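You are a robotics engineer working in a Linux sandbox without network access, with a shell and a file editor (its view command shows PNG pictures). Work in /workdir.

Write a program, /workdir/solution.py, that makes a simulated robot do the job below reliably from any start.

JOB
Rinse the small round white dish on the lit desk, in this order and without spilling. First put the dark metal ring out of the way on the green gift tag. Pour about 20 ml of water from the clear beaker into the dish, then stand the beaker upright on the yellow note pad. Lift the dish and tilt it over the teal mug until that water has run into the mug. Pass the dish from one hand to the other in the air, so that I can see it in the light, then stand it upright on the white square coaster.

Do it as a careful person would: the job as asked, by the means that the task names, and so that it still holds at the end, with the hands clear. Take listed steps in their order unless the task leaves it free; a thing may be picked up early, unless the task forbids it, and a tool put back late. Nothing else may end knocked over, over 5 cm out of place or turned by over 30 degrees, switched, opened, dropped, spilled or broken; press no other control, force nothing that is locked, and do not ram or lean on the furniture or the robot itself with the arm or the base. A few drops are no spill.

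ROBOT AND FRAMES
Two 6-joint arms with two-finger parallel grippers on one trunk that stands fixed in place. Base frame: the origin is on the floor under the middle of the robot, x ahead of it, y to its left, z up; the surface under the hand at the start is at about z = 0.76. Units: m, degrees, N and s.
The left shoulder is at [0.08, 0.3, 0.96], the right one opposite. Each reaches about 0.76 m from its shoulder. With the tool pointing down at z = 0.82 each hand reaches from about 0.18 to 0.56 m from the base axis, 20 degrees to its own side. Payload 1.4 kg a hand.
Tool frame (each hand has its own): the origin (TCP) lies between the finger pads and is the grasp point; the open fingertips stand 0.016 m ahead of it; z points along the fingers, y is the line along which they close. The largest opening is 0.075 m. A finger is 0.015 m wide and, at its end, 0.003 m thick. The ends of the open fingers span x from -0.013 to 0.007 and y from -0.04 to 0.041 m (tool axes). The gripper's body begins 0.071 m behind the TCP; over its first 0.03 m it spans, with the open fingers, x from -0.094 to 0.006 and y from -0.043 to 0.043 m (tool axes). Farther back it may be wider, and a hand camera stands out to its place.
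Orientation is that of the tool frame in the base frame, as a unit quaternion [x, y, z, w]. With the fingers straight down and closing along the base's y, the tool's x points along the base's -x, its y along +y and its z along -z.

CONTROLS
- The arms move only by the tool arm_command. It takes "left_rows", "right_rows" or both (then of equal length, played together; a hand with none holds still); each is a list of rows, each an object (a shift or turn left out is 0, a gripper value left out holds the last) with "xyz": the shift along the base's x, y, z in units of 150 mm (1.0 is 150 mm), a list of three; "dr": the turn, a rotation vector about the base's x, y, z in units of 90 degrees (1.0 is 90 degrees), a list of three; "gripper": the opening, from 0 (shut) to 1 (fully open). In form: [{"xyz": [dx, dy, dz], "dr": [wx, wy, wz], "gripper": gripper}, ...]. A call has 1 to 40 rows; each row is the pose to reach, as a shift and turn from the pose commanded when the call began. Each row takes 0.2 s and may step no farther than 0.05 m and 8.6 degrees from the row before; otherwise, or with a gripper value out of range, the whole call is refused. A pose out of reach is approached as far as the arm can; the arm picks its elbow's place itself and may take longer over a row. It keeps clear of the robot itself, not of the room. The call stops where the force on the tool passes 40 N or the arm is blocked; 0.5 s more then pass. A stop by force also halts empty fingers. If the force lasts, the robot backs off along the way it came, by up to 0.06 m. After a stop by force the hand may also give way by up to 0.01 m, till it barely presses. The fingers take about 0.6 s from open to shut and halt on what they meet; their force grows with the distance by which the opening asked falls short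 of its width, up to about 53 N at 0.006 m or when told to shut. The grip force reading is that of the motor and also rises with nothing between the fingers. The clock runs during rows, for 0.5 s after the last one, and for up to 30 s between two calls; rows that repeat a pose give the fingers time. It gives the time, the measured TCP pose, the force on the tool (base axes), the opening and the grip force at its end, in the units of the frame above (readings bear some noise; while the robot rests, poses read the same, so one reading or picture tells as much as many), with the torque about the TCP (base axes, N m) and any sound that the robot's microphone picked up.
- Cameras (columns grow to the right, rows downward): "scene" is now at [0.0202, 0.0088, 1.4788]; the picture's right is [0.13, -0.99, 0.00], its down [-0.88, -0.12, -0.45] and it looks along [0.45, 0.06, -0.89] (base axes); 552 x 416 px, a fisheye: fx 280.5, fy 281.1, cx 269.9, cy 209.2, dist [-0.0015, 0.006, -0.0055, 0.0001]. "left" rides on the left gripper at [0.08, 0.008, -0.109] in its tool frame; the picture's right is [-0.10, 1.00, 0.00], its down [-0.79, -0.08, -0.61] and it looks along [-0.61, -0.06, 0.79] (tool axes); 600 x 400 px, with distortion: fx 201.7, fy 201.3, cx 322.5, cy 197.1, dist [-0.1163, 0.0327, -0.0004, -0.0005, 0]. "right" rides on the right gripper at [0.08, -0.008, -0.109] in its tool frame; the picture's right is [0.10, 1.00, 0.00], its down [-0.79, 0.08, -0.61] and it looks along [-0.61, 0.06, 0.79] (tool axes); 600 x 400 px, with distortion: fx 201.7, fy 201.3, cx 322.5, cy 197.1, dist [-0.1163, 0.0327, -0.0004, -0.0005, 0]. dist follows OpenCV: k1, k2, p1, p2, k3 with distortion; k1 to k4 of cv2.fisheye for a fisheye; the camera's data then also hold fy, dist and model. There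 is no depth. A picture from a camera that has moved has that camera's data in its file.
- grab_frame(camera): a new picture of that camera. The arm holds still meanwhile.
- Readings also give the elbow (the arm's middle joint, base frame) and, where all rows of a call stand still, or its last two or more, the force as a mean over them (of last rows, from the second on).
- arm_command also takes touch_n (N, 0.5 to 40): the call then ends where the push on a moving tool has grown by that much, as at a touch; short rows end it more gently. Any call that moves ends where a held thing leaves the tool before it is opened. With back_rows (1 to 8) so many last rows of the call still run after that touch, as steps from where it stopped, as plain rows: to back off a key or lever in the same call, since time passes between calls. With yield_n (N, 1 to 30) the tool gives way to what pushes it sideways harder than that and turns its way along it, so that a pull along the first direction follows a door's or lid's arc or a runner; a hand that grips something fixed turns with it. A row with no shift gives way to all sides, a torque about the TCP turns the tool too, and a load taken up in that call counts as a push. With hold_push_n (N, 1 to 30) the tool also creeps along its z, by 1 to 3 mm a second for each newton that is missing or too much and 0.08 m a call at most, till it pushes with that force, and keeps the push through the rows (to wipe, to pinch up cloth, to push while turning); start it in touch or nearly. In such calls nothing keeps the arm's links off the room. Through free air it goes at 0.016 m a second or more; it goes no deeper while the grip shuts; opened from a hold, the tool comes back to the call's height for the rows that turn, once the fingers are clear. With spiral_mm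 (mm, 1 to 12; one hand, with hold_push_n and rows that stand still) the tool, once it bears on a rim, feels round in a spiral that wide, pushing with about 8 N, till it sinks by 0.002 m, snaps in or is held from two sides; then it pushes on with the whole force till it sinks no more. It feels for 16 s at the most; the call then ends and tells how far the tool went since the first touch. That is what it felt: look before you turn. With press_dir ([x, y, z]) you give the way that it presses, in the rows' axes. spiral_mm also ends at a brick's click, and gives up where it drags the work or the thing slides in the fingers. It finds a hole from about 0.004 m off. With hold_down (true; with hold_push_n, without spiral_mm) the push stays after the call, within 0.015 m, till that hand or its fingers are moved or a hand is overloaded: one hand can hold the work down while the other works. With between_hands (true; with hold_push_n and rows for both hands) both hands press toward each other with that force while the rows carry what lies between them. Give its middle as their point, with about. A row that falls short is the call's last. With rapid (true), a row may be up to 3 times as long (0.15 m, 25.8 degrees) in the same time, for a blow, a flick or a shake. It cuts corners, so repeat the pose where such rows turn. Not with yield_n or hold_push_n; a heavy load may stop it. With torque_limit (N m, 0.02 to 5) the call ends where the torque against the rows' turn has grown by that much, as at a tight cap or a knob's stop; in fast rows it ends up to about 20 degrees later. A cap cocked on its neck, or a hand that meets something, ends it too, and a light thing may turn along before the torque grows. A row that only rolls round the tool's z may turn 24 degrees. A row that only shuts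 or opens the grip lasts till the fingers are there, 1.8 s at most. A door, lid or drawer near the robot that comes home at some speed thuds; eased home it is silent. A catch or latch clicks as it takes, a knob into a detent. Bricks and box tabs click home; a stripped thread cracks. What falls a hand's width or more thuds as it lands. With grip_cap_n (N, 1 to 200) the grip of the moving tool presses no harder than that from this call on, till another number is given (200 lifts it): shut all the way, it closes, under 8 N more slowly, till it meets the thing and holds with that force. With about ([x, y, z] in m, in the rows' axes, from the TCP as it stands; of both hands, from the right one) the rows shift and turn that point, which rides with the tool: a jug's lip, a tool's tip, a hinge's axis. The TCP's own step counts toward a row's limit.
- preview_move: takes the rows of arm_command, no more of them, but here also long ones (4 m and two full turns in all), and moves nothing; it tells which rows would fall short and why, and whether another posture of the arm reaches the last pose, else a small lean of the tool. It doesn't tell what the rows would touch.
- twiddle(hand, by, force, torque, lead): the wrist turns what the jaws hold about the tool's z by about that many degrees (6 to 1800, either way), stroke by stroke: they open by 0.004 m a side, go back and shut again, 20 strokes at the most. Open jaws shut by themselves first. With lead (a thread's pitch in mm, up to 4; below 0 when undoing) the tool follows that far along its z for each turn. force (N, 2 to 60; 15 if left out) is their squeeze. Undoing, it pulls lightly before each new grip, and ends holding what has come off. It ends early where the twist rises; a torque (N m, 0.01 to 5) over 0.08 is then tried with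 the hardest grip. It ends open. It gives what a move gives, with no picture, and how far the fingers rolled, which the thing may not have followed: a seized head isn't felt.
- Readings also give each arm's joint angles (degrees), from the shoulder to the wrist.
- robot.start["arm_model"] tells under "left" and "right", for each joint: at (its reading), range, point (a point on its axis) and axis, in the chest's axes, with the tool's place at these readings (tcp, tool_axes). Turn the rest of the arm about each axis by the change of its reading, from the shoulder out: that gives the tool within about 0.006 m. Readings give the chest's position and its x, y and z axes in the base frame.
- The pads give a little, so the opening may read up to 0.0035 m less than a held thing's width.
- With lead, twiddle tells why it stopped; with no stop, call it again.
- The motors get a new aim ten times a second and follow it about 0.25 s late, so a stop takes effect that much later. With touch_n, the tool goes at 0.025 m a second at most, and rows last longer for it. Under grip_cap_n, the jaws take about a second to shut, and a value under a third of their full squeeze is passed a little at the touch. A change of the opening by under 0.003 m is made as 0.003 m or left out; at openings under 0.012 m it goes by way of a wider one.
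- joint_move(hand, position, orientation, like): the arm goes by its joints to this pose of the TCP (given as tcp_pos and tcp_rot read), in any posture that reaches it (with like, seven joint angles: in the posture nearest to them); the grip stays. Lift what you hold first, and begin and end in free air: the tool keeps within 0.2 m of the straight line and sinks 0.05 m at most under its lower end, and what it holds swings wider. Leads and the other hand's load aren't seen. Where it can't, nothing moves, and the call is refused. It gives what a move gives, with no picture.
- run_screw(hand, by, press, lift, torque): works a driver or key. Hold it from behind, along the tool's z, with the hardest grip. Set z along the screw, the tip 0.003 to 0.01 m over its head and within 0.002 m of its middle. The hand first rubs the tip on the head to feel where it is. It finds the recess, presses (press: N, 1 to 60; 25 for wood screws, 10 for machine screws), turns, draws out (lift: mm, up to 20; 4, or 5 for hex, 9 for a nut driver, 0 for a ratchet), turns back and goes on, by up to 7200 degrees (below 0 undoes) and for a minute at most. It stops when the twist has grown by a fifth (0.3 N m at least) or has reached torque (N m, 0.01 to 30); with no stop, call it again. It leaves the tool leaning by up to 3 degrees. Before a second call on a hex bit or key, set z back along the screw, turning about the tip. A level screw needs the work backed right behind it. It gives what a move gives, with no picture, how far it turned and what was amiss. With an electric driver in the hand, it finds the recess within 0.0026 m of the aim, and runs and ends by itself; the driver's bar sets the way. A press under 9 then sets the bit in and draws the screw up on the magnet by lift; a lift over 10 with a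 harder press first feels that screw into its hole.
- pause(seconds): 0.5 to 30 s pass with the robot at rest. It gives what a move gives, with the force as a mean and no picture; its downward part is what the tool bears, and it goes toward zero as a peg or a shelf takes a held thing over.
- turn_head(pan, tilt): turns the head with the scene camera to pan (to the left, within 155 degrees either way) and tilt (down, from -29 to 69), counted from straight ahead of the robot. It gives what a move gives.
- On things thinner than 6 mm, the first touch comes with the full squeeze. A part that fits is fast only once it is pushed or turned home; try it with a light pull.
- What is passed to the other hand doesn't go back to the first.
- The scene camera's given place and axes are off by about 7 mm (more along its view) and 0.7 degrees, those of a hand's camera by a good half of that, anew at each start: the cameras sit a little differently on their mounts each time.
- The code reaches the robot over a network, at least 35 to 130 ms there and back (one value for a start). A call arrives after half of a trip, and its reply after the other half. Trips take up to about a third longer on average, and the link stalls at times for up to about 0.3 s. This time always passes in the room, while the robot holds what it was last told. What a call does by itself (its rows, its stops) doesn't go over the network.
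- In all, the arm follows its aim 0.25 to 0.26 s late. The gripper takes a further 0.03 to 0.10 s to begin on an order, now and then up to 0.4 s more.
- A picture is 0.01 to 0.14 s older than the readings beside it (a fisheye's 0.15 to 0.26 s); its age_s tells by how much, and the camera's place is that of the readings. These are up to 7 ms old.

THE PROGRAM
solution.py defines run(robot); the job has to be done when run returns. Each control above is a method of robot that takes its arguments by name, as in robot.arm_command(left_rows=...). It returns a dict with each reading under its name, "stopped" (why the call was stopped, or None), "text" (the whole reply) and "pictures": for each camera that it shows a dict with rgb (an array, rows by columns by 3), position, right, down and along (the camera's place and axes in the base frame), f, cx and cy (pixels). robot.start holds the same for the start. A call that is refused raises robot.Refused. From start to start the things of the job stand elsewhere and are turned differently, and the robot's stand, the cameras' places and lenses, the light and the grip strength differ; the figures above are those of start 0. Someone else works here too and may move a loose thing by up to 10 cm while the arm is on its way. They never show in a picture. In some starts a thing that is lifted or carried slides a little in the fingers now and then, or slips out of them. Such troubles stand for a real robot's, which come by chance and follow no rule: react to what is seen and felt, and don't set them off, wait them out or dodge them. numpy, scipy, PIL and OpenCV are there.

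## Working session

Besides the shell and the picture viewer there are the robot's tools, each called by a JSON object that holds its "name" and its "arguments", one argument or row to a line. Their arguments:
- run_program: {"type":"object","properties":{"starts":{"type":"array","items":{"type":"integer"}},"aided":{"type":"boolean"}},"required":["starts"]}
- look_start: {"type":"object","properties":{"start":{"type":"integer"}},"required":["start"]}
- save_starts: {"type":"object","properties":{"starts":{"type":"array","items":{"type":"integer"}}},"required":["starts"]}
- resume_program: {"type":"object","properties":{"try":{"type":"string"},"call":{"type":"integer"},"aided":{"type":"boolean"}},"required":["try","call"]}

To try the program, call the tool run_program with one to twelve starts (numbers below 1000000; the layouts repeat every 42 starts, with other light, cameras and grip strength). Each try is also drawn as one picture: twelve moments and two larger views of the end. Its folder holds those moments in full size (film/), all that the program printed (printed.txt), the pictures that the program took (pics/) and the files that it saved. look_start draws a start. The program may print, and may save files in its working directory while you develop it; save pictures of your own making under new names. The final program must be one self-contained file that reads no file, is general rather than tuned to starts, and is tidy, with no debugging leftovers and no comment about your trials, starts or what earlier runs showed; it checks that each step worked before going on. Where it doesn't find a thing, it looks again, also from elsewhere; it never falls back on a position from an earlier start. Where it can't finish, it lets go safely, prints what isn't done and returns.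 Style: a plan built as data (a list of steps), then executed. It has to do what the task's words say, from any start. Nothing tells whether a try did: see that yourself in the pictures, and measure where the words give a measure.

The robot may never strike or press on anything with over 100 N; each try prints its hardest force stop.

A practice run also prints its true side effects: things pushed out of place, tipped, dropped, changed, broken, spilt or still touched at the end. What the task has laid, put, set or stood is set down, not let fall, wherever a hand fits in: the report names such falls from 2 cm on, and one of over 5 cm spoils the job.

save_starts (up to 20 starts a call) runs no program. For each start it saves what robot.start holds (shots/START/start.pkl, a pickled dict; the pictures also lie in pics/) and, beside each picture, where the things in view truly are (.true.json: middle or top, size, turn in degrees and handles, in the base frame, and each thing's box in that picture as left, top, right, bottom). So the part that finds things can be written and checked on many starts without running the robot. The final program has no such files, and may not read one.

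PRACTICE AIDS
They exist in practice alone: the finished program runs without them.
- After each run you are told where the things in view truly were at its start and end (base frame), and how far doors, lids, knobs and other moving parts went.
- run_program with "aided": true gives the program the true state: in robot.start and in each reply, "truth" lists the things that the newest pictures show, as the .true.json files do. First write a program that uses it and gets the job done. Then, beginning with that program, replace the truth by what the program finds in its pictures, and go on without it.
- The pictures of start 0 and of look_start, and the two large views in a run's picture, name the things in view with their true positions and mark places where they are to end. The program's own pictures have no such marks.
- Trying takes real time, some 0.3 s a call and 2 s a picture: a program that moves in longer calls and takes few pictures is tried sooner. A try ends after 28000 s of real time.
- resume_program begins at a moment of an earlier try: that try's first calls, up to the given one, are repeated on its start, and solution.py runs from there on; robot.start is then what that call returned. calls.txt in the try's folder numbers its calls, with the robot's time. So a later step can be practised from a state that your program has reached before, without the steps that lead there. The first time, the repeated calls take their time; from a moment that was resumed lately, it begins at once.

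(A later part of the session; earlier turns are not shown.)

```bash
cd /workdir && wc -l src/p*.py && cat src/p4*.py
```

```text
   98 src/p1_geometry.py
  231 src/p2_view.py
  120 src/p3_things.py
  240 src/p4_arm.py
  220 src/p5_find.py
  336 src/p6_hand.py
  123 src/p7_job.py
  274 src/p8_plan.py
  306 src/p9_steps.py
   47 src/pa_run.py
 1995 total


# ----------------------------------------------------------------------------
# The arms and what they must keep clear of
# ----------------------------------------------------------------------------

UPPER_ARM, FOREARM, WRIST_LINK, FOREARM_BEND, STRETCHED = 0.264, 0.2522, 0.074, 13.76, 0.514
WRIST_IN_TOOL = vec(-0.044, 0, -0.1663)
JOINT_LOW, JOINT_HIGH = vec(-80, -60, 22, -88, 2, -118), vec(100, 118, 175, 88, 178, 118)

PLATE = (vec(-0.15, -0.43, 0.85), vec(0.15, 0.43, 0.905))
FURNITURE = {  # boxes, from the front right corner of the desk
    "desk": ((-0.008, 0.0, 0.0), (0.55, 1.7, DESK_Z)),
    "knobs": ((-0.04, 0.0, 0.0), (0.0, 1.7, 0.70)),
    "side wall": ((0.195, 0.003, DESK_Z), (0.55, 0.035, 1.3)),
    "switch": ((0.225, 0.03, 0.85), (0.26, 0.05, 0.885)),
    "back wall": ((0.51, -1.0, 0.0), (0.7, 1.7, 2.0)),
    "hutch": ((0.195, 0.0, 1.22), (0.55, 1.7, 2.0)),
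    "printer": ((0.255, 0.392, DESK_Z), (0.49, 0.725, 0.912)),
    "tray": ((0.047, 0.445, DESK_Z), (0.26, 0.678, 0.787)),
    "sheet": ((0.16, 0.49, 0.8), (0.26, 0.625, 0.87)),
    "screen": ((0.1, 0.85, DESK_Z), (0.55, 1.7, 1.21)),
    "side table": ((-0.3, -1.2, 0.0), (0.55, -0.1, 0.765)),
    "office things": ((0.0, -1.2, DESK_Z), (0.55, -0.28, 0.86)),
    "files": ((-0.3, -1.2, DESK_Z), (0.55, -0.55, 1.05)),
}


def shoulder(hand):
    return vec(0.06, 0.3 * MIRROR[hand], 0.96)


def arm_frames(hand, q):
    """Tool poses, and points and axes of the six joints, for rows of joint angles."""
    q, side = np.atleast_2d(q), -MIRROR[hand]
    yaw = about(UP, side * q[:, 0])

    def pitched(angle):
        return yaw @ about(EY, angle)

    link = pitched(q[:, 1] + q[:, 2] + q[:, 3])
    R = link @ about(EX, side * (q[:, 4] - 90)) @ about(UP, side * q[:, 5])
    upper = shoulder(hand) + 0.02 * yaw[:, :, 0]
    elbow = upper + UPPER_ARM * pitched(q[:, 1])[:, :, 2]
    lower = elbow + FOREARM * pitched(q[:, 1] + q[:, 2] - FOREARM_BEND)[:, :, 2]
    wrist = lower + WRIST_LINK * link[:, :, 2]
    points = np.stack([upper - 0.02 * yaw[:, :, 0], upper, elbow, lower, wrist, wrist], 1)
    axes = np.stack([side * yaw[:, :, 2]] + [yaw[:, :, 1]] * 3 + [side * link[:, :, 0], side * R[:, :, 2]], 1)
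    return pose(wrist - R @ WRIST_IN_TOOL, R), points, axes


def joints_for(hand, poses):
    """Joint angles for tool poses, and the degrees or mm left to the nearest limit (below 0: out of reach)."""
    poses, side = np.asarray(poses).reshape(-1, 4, 4), -MIRROR[hand]
    R = poses[:, :3, :3]
    wrist = poses[:, :3, 3] + R @ WRIST_IN_TOOL - shoulder(hand)
    yaw = np.degrees(np.arctan2(wrist[:, 1], wrist[:, 0]))
    M = about(UP, -yaw) @ R
    swing = -np.degrees(np.arcsin(np.clip(M[:, 1, 2], -1, 1)))
    pitch = np.arctan2(M[:, 0, 2], M[:, 2, 2]) % (2 * np.pi)
    roll = np.degrees(np.arctan2(M[:, 1, 0], M[:, 1, 1]))
    out = np.hypot(wrist[:, 0], wrist[:, 1]) - 0.02 - WRIST_LINK * np.sin(pitch)
    high = wrist[:, 2] - WRIST_LINK * np.cos(pitch)
    cosine = (out ** 2 + high ** 2 - UPPER_ARM ** 2 - FOREARM ** 2) / (2 * UPPER_ARM * FOREARM)
    bend = np.arccos(np.clip(cosine, *np.cos(np.radians(vec(JOINT_HIGH[2] - 1, JOINT_LOW[2] + 1) - FOREARM_BEND))))
    lift = np.degrees(np.arctan2(out, high) - np.arctan2(FOREARM * np.sin(bend), UPPER_ARM + FOREARM * np.cos(bend)))
    elbow = np.degrees(bend) + FOREARM_BEND
    q = np.c_[side * yaw, lift, elbow, np.degrees(pitch) - lift - elbow, 90 + side * swing, side * roll]
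    slack = np.minimum(q - JOINT_LOW, JOINT_HIGH - q).min(1)
    return q, np.minimum(slack, 1000 * (STRETCHED - np.hypot(out, high)))


def hand_balls(hand, gap):
    """Balls (x, y, z, radius; tool axes) that fill the hand. The fingers' come first."""
    finger = [(0.001, 0.002, 0.012, 0.005), (-0.009, 0.002, 0.011, 0.005), (0.0, 0.004, -0.008, 0.006),
              (-0.024, 0.004, -0.007, 0.006), (-0.004, 0.009, -0.033, 0.011), (-0.024, 0.009, -0.033, 0.011),
              (-0.044, 0.008, -0.033, 0.009), (-0.008, 0.014, -0.056, 0.015), (-0.04, 0.014, -0.056, 0.015),
              (-0.072, 0.012, -0.056, 0.013)]
    balls = [(x, side * (gap / 2 + y), z, r) for x, y, z, r in finger for side in (1, -1)]
    balls += [(x, y, -0.086, 0.018) for x in (-0.01, -0.044, -0.078) for y in (-0.031, 0, 0.031)]
    balls += [(-0.044, 0, -0.115, 0.035), (-0.044, 0, -0.145, 0.035)]
    balls += [(x, 0, -0.133, 0.013) for x in (0.005, 0.035, 0.06)] + [(0.087, 0.008 * MIRROR[hand], -0.118, 0.021)]
    return np.array(balls)


FINGER_BALLS, TIP_BALLS = 20, 8


def load_balls(name, in_tool):
    foot, top, height = ROUND[name]
    rings = [circle(foot + (top - foot) * s - 0.002, 0.002 + s * (height - 0.004), FULL_TURN[::4])
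             for s in np.linspace(0, 1, 2 + int(height / 0.035))]
    points = carry(in_tool, np.vstack(rings))
    return np.c_[points, np.full(len(points), 0.003)]


def arm_balls(hand, q, in_tool):
    """Middles (rows, balls, 3) and radii of the balls that fill an arm, starting with `in_tool`."""
    T, points, axes = arm_frames(hand, q)
    upper, elbow, lower, wrist = (points[:, i] for i in (1, 2, 3, 4))
    knee = elbow + 0.06 * unit(np.cross(lower - elbow, axes[:, 2])) + 0.06 * (lower - elbow)
    links = [(wrist + MIRROR[hand] * out * axes[:, 4], 0.039) for out in (0, 0.04, 0.072)] + [(lower, 0.045), (elbow, 0.055)]
    links += [(knee + (lower - knee) * s, 0.042) for s in (0, 0.2, 0.4, 0.6, 0.8)]
    links += [(upper + (elbow - upper) * s, 0.042) for s in (0.5, 0.75)]
    middles = np.einsum("kij,nj->kni", T[:, :3, :3], in_tool[:, :3]) + T[:, None, :3, 3]
    return (np.concatenate([middles, np.stack([m for m, _ in links], 1)], 1),
            np.r_[in_tool[:, 3], [r for _, r in links]])


def box_distance(points, low, high):
    beyond = np.maximum(low - points, points - high)
    return np.linalg.norm(np.maximum(beyond, 0), axis=-1) + np.minimum(beyond.max(-1), 0)


def can_distance(points, foot, radius, height):
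    local = points - foot
    beyond = np.stack([np.hypot(local[..., 0], local[..., 1]) - radius, np.abs(local[..., 2] - height / 2) - height / 2], -1)
    return np.linalg.norm(np.maximum(beyond, 0), axis=-1) + np.minimum(beyond.max(-1), 0)


class Room:
    """Where the furniture and the things stand, and where each arm is."""

    def __init__(self):
        self.corner = None
        self.things = {}
        self.handle = None
        self.arms = {}
        self.whim = np.zeros(12)  # shifts the liking for poses, so that a new attempt goes another way

    def place(self, name):
        return self.things[name][:3, 3].copy()

    def stands_on(self, name, support):
        if name not in self.things or support not in self.things:
            return False
        off_middle = carry(inverse(self.things[support]), self.place(name))[:2]
        return bool((np.abs(off_middle) < spare_room(name, support) + 0.009).all())

    def supposing(self, **changes):
        """A copy without the arms and with some things elsewhere (None: lifted off the desk)."""
        other = Room()
        other.corner, other.handle, other.whim = self.corner, self.handle, self.whim
        other.things = {name: T for name, T in {**self.things, **changes}.items() if T is not None}
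        return other

    def clearance(self, hand, q, gap, load=None, target=(), low=False, partner=False):
        """Least distance from the arm and its load to anything else, for rows of joint angles.

        Fingers and load may touch the `target` things; with `low`, fingertips and load may come
        near the desk top; with `partner`, near the other hand.
        """
        balls = hand_balls(hand, gap)
        index = np.arange(len(balls))
        working, lowest = index < FINGER_BALLS, index < TIP_BALLS
        if load is not None:
            carried = load_balls(*load)
            balls = np.vstack([balls, carried])
            working, lowest = (np.r_[flags, np.ones(len(carried), bool)] for flags in (working, lowest))
        middles, radii = arm_balls(hand, q, balls)
        working, lowest = (np.r_[flags, np.zeros(len(radii) - len(flags), bool)] for flags in (working, lowest))
        distance = box_distance(middles, *PLATE)
        of_hand = slice(len(balls))
        distance[:, of_hand] = np.minimum(distance[:, of_hand], can_distance(middles[:, of_hand], shoulder(hand) - 0.11 * UP, 0.06, 0.15))
        for name, (near, far) in FURNITURE.items():
            d = box_distance(middles, self.corner + near, self.corner + far)
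            distance = np.minimum(distance, d + (lowest * 0.03 if low and name == "desk" else 0))
        for name, T in self.things.items():
            if name in ROUND:
                d = can_distance(middles, T[:3, 3], *ROUND[name][1:])
            elif name == "pad":
                d = box_distance(carry(inverse(T), middles), flat_corners(name)[2] * vec(1, 1, 0), flat_corners(name)[0])
            else:
                continue
            if name == "mug":
                d = np.minimum(d, self.handle_distance(middles))
            distance = np.minimum(distance, np.where(working & (name in target), 1.0, d))
        for other, (other_middles, other_radii) in self.arms.items():
            if other != hand:
                squares = (middles ** 2).sum(-1)[..., None] + (other_middles ** 2).sum(-1) - 2 * middles @ other_middles.T
                d = (np.sqrt(np.maximum(squares, 0)) - other_radii).min(-1)
                distance = np.minimum(distance, d + (0.005 if partner else -0.01))
        return (distance - radii).min(1)

    def handle_distance(self, points):
        foot = self.place("mug") + 0.02 * UP
        if self.handle is None:
            return can_distance(points, foot, 0.078, 0.068)
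        return np.minimum(*[can_distance(points, foot + r * heading_vec(self.handle), 0.014, 0.068) for r in (0.048, 0.066)])


def leg_poses(hand, A, B, level):
    """Poses from A to B: on a straight line if `level`, else as the joints turn evenly."""
    shift, rotation = difference(A, B)
    if level:
        n = int(max(np.linalg.norm(shift) / 0.012, np.linalg.norm(rotation) / 4)) + 1
        shares = np.arange(1, n + 1) / n
        return pose(A[:3, 3] + np.outer(shares, shift), about(rotation, shares) @ A[:3, :3])
    qa, qb = joints_for(hand, [A, B])[0]
    n = int(max(np.linalg.norm(shift) / 0.012, np.abs(qb - qa).max() / 3)) + 1
    return arm_frames(hand, qa + np.outer(np.arange(1, n + 1) / n, qb - qa))[0]


def find_path(room, hand, start, goal, gap, load=None, level=False, wanted=0.03, **near):
    """The best of several ways from start to goal, and the least room that it leaves."""
    rng = np.random.default_rng(0)
    at_ends = room.clearance(hand, joints_for(hand, [start, goal])[0], gap, load, **near)

    def judged(stops):
        stops = [start] + stops + [goal]
        if len(stops) > 2 and joints_for(hand, stops[1:-1])[1].min() < 3:
            return None
        path = np.concatenate([leg_poses(hand, a, b, level) for a, b in zip(stops, stops[1:])])
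        q, slack = joints_for(hand, path)
        if slack.min() < min(0.0, joints_for(hand, [start, goal])[1].min()) - 1 or np.abs(np.diff(q, axis=0)).max(initial=0) > 25:
            return None
        steps = np.linalg.norm(np.diff(np.vstack([start[None, :3, 3], path[:, :3, 3]]), axis=0), axis=1)
        gone = np.cumsum(steps)
        needed = np.minimum(wanted, np.minimum(at_ends[0] + 0.25 * gone, at_ends[1] + 0.25 * (gone[-1] - gone)))
        free = room.clearance(hand, q, gap, load, **near)
        lack = max((needed - free).max() - 0.002, 0)
        return 40 * lack + gone[-1] + 0.002 * len(path), lack, path, free.min()

    def drawn_in(T, back, rise):
        inward = unit((shoulder(hand) - T[:3, 3]) * vec(1, 1, 0))
        return shifted(T, back * inward + rise * UP)

    ways = [[]]
    for back, rise in itertools.product((0.0, 0.05, 0.11), (0.04, 0.08, 0.13)):
        a, b = drawn_in(start, back, rise), drawn_in(goal, back, rise)
        ways += [[a], [b], [a, b], [drawn_in(between(start, goal, 0.5), back, rise)]]
    best = judged([])
    for attempt in range(5):
        if best is not None and best[1] == 0:
            break
        found = [f for f in map(judged, ways) if f is not None] + ([best] if best else [])
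        best = min(found, key=lambda f: f[0], default=None)
        ways = [[shifted(drawn_in(T, rng.uniform(0, 0.2), rng.uniform(0, 0.2)), rng.normal(0, 0.03, 3))
                 for T in ([start, goal] if i % 3 else [start, between(start, goal, 0.5), goal])] for i in range(40)]
    return (None, -1.0) if best is None else best[2:]
```

```bash
cd /workdir && cat src/p6*.py
```

```text
# ----------------------------------------------------------------------------
# Where the hands truly are: a Kalman filter over the arms' errors and the things' places
# ----------------------------------------------------------------------------

ARM_ERRORS = (  # usual value and spread
    ((0,) * 6, (0.5, 0.5, 0.5, 1.6, 1.3, 3.2)),  # zero of each joint
    ((0, 0.06, 0.1, 0.3, 0, 0), (0.01, 0.05, 0.1, 0.3, 0.6, 0.6)),  # give of each joint per N m
    ((0,) * 6, (0.6,) * 6),  # gain of each joint
    ((-0.2, -1.2), (0.3, 0.4)),  # lean of the shoulder
    ((0, 0, -0.003), (0.009, 0.008, 0.003)),  # shift of the shoulder
    ((0,) * 6, (0.001,) * 3 + (0.4,) * 3),  # pose of the tool on the wrist
    ((0,) * 6, (0.0014, 0.0014, 0.0011, 0.2, 0.2, 0.22)),  # what holds near one posture only
)
USUAL, SPREAD = (np.concatenate(part) for part in zip(*ARM_ERRORS))
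THINGS = ("mug", "dish", "beaker", "ring", "pad", "tag", "coaster")


def error_terms(hand, q, nearness):
    """For rows of joint angles: how each of ARM_ERRORS shifts and turns the tool (rows, 6, errors)."""
    T, points, axes = arm_frames(hand, q)
    R, tcp, ones = T[:, :3, :3], T[:, None, :3, 3], np.ones((len(T), 1, 1))

    def swings(lines, through):
        return np.concatenate([np.radians(np.cross(lines, tcp - through)), lines], -1).transpose(0, 2, 1)

    masses = ((0.75, points[:, 2], 1), (0.6, points[:, 3], 2), (0.5, points[:, 4], 3), (0.76, tcp[:, 0] + R @ vec(-0.034, 0, -0.1), 5))
    torque = sum((np.cross(at[:, None] - points, -9.81 * mass * UP) * axes).sum(-1) * (np.arange(6) <= last) for mass, at, last in masses)
    J = swings(axes, points)
    on_wrist = np.block([[R, 0 * R], [0 * R, R]])
    return np.concatenate([J, J * torque[:, None], J * np.radians(q - vec(40, 30, 100, 20, 90, 0))[:, None],
                           swings(ones * np.eye(3)[:2], points[:, :1]), ones * np.eye(6)[:, :3], on_wrist,
                           np.reshape(nearness, (-1, 1, 1)) * ones * np.eye(6)], -1)


def displaced(poses, errors):
    return pose(poses[:, :3, 3] + errors[:, :3], turn(errors[:, 3:]) @ poses[:, :3, :3])


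class Belief:
    def __init__(self):
        n = len(USUAL)
        self.part = {hand: slice(i * n, (i + 1) * n) for i, hand in enumerate(HANDS)}
        self.part.update({name: slice(2 * n + 2 * i, 2 * n + 2 * i + 2) for i, name in enumerate(THINGS)})
        self.mean = np.r_[USUAL, USUAL, np.zeros(2 * len(THINGS))]
        self.covariance = np.diag(np.r_[SPREAD, SPREAD, np.ones(2 * len(THINGS))] ** 2)
        self.last_seen = {hand: np.zeros(6) for hand in HANDS}

    def nearness(self, hand, q):
        return np.exp(-np.sum(((q - self.last_seen[hand]) / 45) ** 2, axis=-1))

    def terms(self, hand, read):
        """The error of the tool at these read poses, as a linear map of the mean."""
        q = np.clip(joints_for(hand, read)[0], JOINT_LOW, JOINT_HIGH)
        terms = np.zeros((len(q), 6, len(self.mean)))
        terms[:, :, self.part[hand]] = error_terms(hand, q, self.nearness(hand, q))
        return terms

    def as_true(self, hand, read):
        return displaced(read, self.terms(hand, read) @ self.mean)

    def as_read(self, hand, true):
        read = true
        for _ in range(2):
            read = displaced(true, -self.terms(hand, read) @ self.mean)
        return read

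    def fade(self, indices, keep, spread):
        self.mean[indices] *= keep
        self.covariance[indices] *= keep
        self.covariance[:, indices] *= keep
        self.covariance[indices, indices] += np.diag((1 - keep ** 2) * spread ** 2)

    def arrive(self, hand, read):
        """Before a look: forgets what held only near the posture of the last one."""
        q, end = joints_for(hand, read)[0][0], self.part[hand].stop
        self.fade(slice(end - 6, end), 0.9 * self.nearness(hand, q), SPREAD[-6:])
        self.last_seen[hand] = q

    def put(self, name, place, spread):
        self.fade(self.part[name], 0.0, np.full(2, spread))
        self.mean[self.part[name]] = place[:2]

    def learn(self, rows, surprise, noise, gate=np.inf):
        """Takes in a measurement, unless it is more than `gate` spreads off what was expected."""
        doubt = rows @ self.covariance @ rows.T + noise
        if surprise @ np.linalg.solve(doubt, surprise) > gate ** 2:
            return False
        gain = self.covariance @ rows.T @ np.linalg.inv(doubt)
        self.mean += gain @ surprise
        self.covariance -= gain @ doubt @ gain.T
        return True


# ----------------------------------------------------------------------------
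# Moving a hand and looking with it
# ----------------------------------------------------------------------------

FRICTION_LAG = vec(0.13, 0.58, 0.34, 0.24, 0.24, 0.24)  # degrees by which each joint trails its command
JOINT_GIVE = vec(0.72, 0.72, 0.72, 2.9, 2.9, 2.9)  # degrees per N m
MASS = {"ring": 0.02, "beaker": 0.29, "dish": 0.07}
HELD_GAP = {"ring": (0.028, 0.039), "beaker": (0.062, 0.073), "dish": (0.0005, 0.011)}
BRISK, CAREFUL, SLOW = (0.036, 7.0), (0.018, 4.5), (0.007, 2.5)  # m and degrees a row


class Setback(Exception):
    """Something is not as the step expects it."""


def paced(path, pace):
    """Poses along the path, one a row, with a gentle start and stop."""
    steps = [max(np.linalg.norm(shift) / pace[0], np.linalg.norm(rotation) / pace[1], 1e-6)
             for shift, rotation in map(difference, path[:-1], path[1:])]
    marks = np.r_[0, np.cumsum(steps)]
    count = int(np.ceil(marks[-1])) + 3
    speeds = np.minimum(np.minimum(np.arange(count) + 1, count - np.arange(count)) / 4, 1)
    places = np.interp(np.cumsum(speeds) / speeds.sum() * marks[-1], marks, np.arange(len(path)))
    legs = np.minimum(places.astype(int), len(path) - 2)
    return np.array([between(path[i], path[i + 1], place - i) for i, place in zip(legs, places)])


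class Hand:
    def __init__(self, job, name):
        self.job, self.name = job, name
        self.command, self.bias = self.read, np.zeros(6)
        self.way, self.lead, self.borne = np.zeros(6), np.zeros(6), 0.0
        self.load, self.near = None, None
        self.given_mount = inverse(self.read) @ View(job.robot.start["pictures"][name]).pose
        self.mount = self.given_mount

    def reading(self, what):
        return self.job.readings[f"{self.name}_{what}"]

    @property
    def read(self):
        return pose(self.reading("tcp_pos"), Rotation.from_quat(self.reading("tcp_rot")).as_matrix())

    @property
    def pose(self):
        return self.job.belief.as_true(self.name, self.read[None])[0]

    @property
    def gap(self):
        return float(self.reading("finger_gap"))

    @property
    def held(self):
        """The pose of what the hand holds."""
        return self.pose @ self.load[1]

    def joints(self, poses):
        return joints_for(self.name, self.job.belief.as_read(self.name, np.reshape(poses, (-1, 4, 4))))

    def balls(self, loaded=True):
        in_tool = hand_balls(self.name, self.gap)
        if self.load and loaded:
            in_tool = np.vstack([in_tool, load_balls(*self.load)])
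        middles, radii = arm_balls(self.name, joints_for(self.name, self.pose)[0], in_tool)
        return middles[0], radii

    def send(self, commands, gap=None, **options):
        """Plays commanded poses as rows, cutting steps that are too long."""
        poses, last = [], self.command
        for T in commands:
            shift, rotation = difference(last, T)
            parts = int(max(np.linalg.norm(shift) / 0.048, np.linalg.norm(rotation) / 8.3)) + 1
            poses += [between(last, T, (k + 1) / parts) for k in range(parts)]
            last = T
        grip = {} if gap is None else {"gripper": float(np.clip(gap / WIDEST, 0, 1))}
        for begin in range(0, len(poses), 40):
            batch = poses[begin:begin + 40]
            rows = [{"xyz": (shift / 0.15).tolist(), "dr": (rotation / 90).tolist(), **grip}
                    for shift, rotation in (difference(self.command, T) for T in batch)]
            reply = self.job.call("arm_command", **{f"{self.name}_rows": rows}, **options)
            self.command, stopped = batch[-1], reply["stopped"]
            if stopped or np.linalg.norm(difference(self.command, self.read)[0]) > (0.025 if "out of reach" in reply["text"] else 0.04):
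                note("SHORT", *show_off(self.read, self.command), "q", joints_for(self.name, [self.command, self.read])[0].round(), self.job.readings["text"][:300])  # DEV
                self.command, self.bias = self.read, np.zeros(6)
                raise Setback(f"the {self.name} arm was stopped: {stopped or 'it fell short'}")

    def droop(self, q):
        """Degrees by which the joints would give under each kg of the load, for rows of joint angles."""
        if not self.load:
            return np.zeros_like(q)
        T, points, axes = arm_frames(self.name, q)
        middle = T[:, :3] @ self.load[1] @ vec(0, 0, 0.4 * ROUND[self.load[0]][2], 1)
        return JOINT_GIVE * (np.cross(middle[:, None] - points, -9.81 * UP) * axes).sum(-1)

    def drive(self, poses, learn=0.6, bearing=True, **options):
        """Goes through true poses, leading each joint by as much as friction and load hold it back."""
        wanted = np.clip(self.joints(poses)[0], JOINT_LOW + 1, JOINT_HIGH - 1)
        wanted = np.vstack([wanted, wanted[-1]])
        mass = MASS[self.load[0]] if self.load and bearing else 0.0
        start = at = joints_for(self.name, self.read)[0][0]
        commands = []
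        for q, droop in zip(wanted, self.droop(wanted)):
            moves = np.abs(q - at) > 0.1
            self.way, at = np.where(moves, np.sign(q - at), self.way), np.where(moves, q, at)
            self.lead += 0.6 * (self.way * FRICTION_LAG - self.lead)
            self.borne += 0.5 * (mass - self.borne)
            commands.append(q + self.bias + self.lead - self.borne * droop)
        self.send(arm_frames(self.name, np.clip(commands, JOINT_LOW + 0.2, JOINT_HIGH - 0.2))[0], **options)
        short = wanted[-1] - joints_for(self.name, self.read)[0][0]
        self.bias = np.clip(self.bias + learn * short * (at != start), -1.5, 1.5)
        note("drive", self.name, self.job.readings["clock"], "to", poses[-1][:3, 3], "off", *show_off(self.pose, poses[-1]), "bias", self.bias.round(2), "gap", self.gap)  # DEV

    def follow(self, path, pace, **options):
        self.drive(paced([self.pose, *path], pace), **options)

    def line(self, goal, pace=CAREFUL, **options):
        self.follow([goal], pace, **options)

    def settle(self, goal, within=0.0016, tries=2, learn=0.6):
        for _ in range(tries):
            shift, rotation = difference(self.pose, goal)
            if np.linalg.norm(shift) < within and np.linalg.norm(rotation) < 0.8:
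                return
            self.line(goal, SLOW, learn=learn)

    def go(self, goal, pace=BRISK, gap=None, level=False, **near):
        """Finds a free way to the goal and takes it."""
        width = self.gap if gap is None else max(gap, self.gap)
        path, free = find_path(self.job.room_now(), self.name, self.pose, goal, width, self.load, level, **near)
        note("path", self.name, "free %.3f" % free)  # DEV
        if path is None:
            raise Setback(f"the {self.name} hand has no free way")
        self.follow(path, pace, gap=gap)

    def grip(self, gap, rows=2, **options):
        self.send([self.command] * rows, gap, **options)
        note("grip", self.name, gap, "->", self.gap, self.reading("finger_force"), self.pose[:3, 3], self.reading("force"))  # DEV

    def close_on(self, name, thing, grip):
        """Shuts the fingers on a thing at this pose. They draw it to the middle between them."""
        self.grip(0)
        if not self.grips(name):
            raise Setback(f"the {self.name} fingers missed the {name}")
        in_tool = inverse(self.pose) @ thing
        self.load = name, shifted(in_tool, -carry(in_tool, grip[:3, 3])[1] * EY)

    def snapshot(self):
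        """A picture, with the tool's read pose when it was taken."""
        view = self.job.picture(self.name)
        return view, view.pose @ inverse(self.given_mount)

    def calibrate(self, views):
        """Finds how the camera sits on the hand, from the open fingers in its pictures."""
        views = [view.copy() for view in views]
        for view in views:
            view.pose = self.given_mount
        outlines = finger_outlines(self.name, self.gap)
        shifts = grid(*[span(0.0135, 0.0015)] * 3)
        scores = sum(search_outline(view, outlines, np.eye(4), shifts) for view in views)
        fingers, fit, _ = fit_outline(views, lambda eye: outlines, pose(shifts[scores.argmax()]), [0.004] * 3 + [0.3] * 3)
        self.mount = inverse(fingers) @ self.given_mount
        note("mount", self.name, (fingers[:3, 3] * 1000).round(1), rotvec_of(fingers[:3, :3]).round(2), "fit %.2f" % fit)  # DEV
        return fit

    def aimed(self, view, read):
        view.pose = self.job.belief.as_true(self.name, read[None])[0] @ self.mount
        return view

    def look(self, snapshot=None):
        """Takes a picture and learns from the furniture's edges how the hand is truly turned."""
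        belief = self.job.belief
        view, self.seen_from = snapshot or self.snapshot()
        belief.arrive(self.name, self.seen_from)
        tool = self.aimed(view, self.seen_from).pose @ inverse(self.mount)
        view.hide_balls(*self.job.other(self).balls(loaded=False))
        if self.load:
            self.check_load(view.copy())
        hide_hand(view, tool, self.name, self.gap)
        bare = unhidden(view, self.job.room_now(), None)
        for name, T in self.job.room.things.items():
            if name in FLAT:
                bare.hide(carry(T, 1.2 * solid_points(name)))
        if self.load:
            bare.hide(carry(tool @ self.load[1], solid_points(self.load[0])), 6)
        rows = belief.terms(self.name, self.seen_from)[0, 3:]
        doubt = max(np.sqrt(np.diag(rows @ belief.covariance @ rows.T).max()), 0.6)
        R, covariance = bare.room_turn(1.5 * doubt)
        took = belief.learn(rows, rotvec_of(R), 3 * covariance + 0.08 ** 2 * np.eye(3), gate=5)
        note("look", self.name, "turn", rotvec_of(R).round(2), "sd", np.sqrt(np.diag(covariance)).round(2), "doubt %.1f" % doubt, took)  # DEV
        self.view = self.aimed(view, self.seen_from)

    def check_load(self, view):
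        """Makes sure that the thing is still held, and learns how it lies between the fingers."""
        name, in_tool = self.load
        view.pose = self.mount
        hide_hand(view, pose(), self.name, self.gap, fingers=name != "beaker")
        found, score = find_in_hand(view, name, in_tool)
        keep(self.name + "_held", view, [(name, in_tool, (255, 255, 0)), (name, found)], self)  # DEV
        note("held", self.name, name, "score %.2f" % score, "moved", *show_off(found, in_tool), "gap", self.gap)  # DEV
        if not self.grips(name):
            raise Setback(f"the {name} has left the {self.name} hand")
        self.load = name, found

    def grips(self, name):
        low, high = HELD_GAP[name]
        return low <= self.gap <= high

    def find(self, name, expected, reach, rise=0.004):
        """Looks for a thing near the expected pose in the last picture. Gives its pose, a score and the covariance."""
        view = unhidden(self.view, self.job.room_now(), name, expected[:3, 3])
        if self.load:
            view.hide(carry(view.pose @ inverse(self.mount) @ self.load[1], solid_points(self.load[0])))
        shifts = grid(span(reach, 0.0015), span(reach, 0.0015), span(rise, 0.004))
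        doubt = (0.008, 0.008, 0.008, 0, 0, 3 * (name in FLAT))
        found, score, covariance = find_thing(view, name, expected, shifts, (-4, 0, 4) if name in FLAT else (0,), doubt)
        keep(self.name + "_" + name, view, [(name, expected, (255, 255, 0)), (name, found)], self)  # DEV
        note("spot", self.name, name, "score %.2f" % score, "off", ((found[:3, 3] - expected[:3, 3]) * 1000).round(1), "sd", None if covariance is None else (np.sqrt(np.diag(covariance)[:3]) * 1000).round(1))  # DEV
        return found, score, covariance

    def spot(self, name, reach=0.021):
        """Finds a thing near its known place in the last picture, and learns from where it shows."""
        belief, room, view = self.job.belief, self.job.room_now(), self.view
        expected = room.things[name]
        found, score, covariance = self.find(name, expected, reach)
        if score < SEEN_WELL:
            return False
        terms = belief.terms(self.name, self.seen_from)[0]
        lever = found[:3, 3] - (view.pose @ inverse(self.mount))[:3, 3]
        rows = -terms[:3] - np.radians(np.cross(terms[3:].T, lever)).T
        rows[:2, belief.part[name]] += np.eye(2)
        sight = found[:3, 3] - view.eye
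        noise = 3 * covariance[:3, :3] + 0.012 ** 2 * np.outer(sight, sight) + 0.0004 ** 2 * np.eye(3)
        if not belief.learn(rows, found[:3, 3] - expected[:3, 3], noise, gate=4):
            if score < SEEN_SURELY:
                return False
            note("moved", name)  # DEV
            belief.put(name, expected[:3, 3], 0.03)
            belief.learn(rows, found[:3, 3] - expected[:3, 3], noise)
        room.things[name][:3, :3] = found[:3, :3]
        self.aimed(self.view, self.seen_from)
        return True
```

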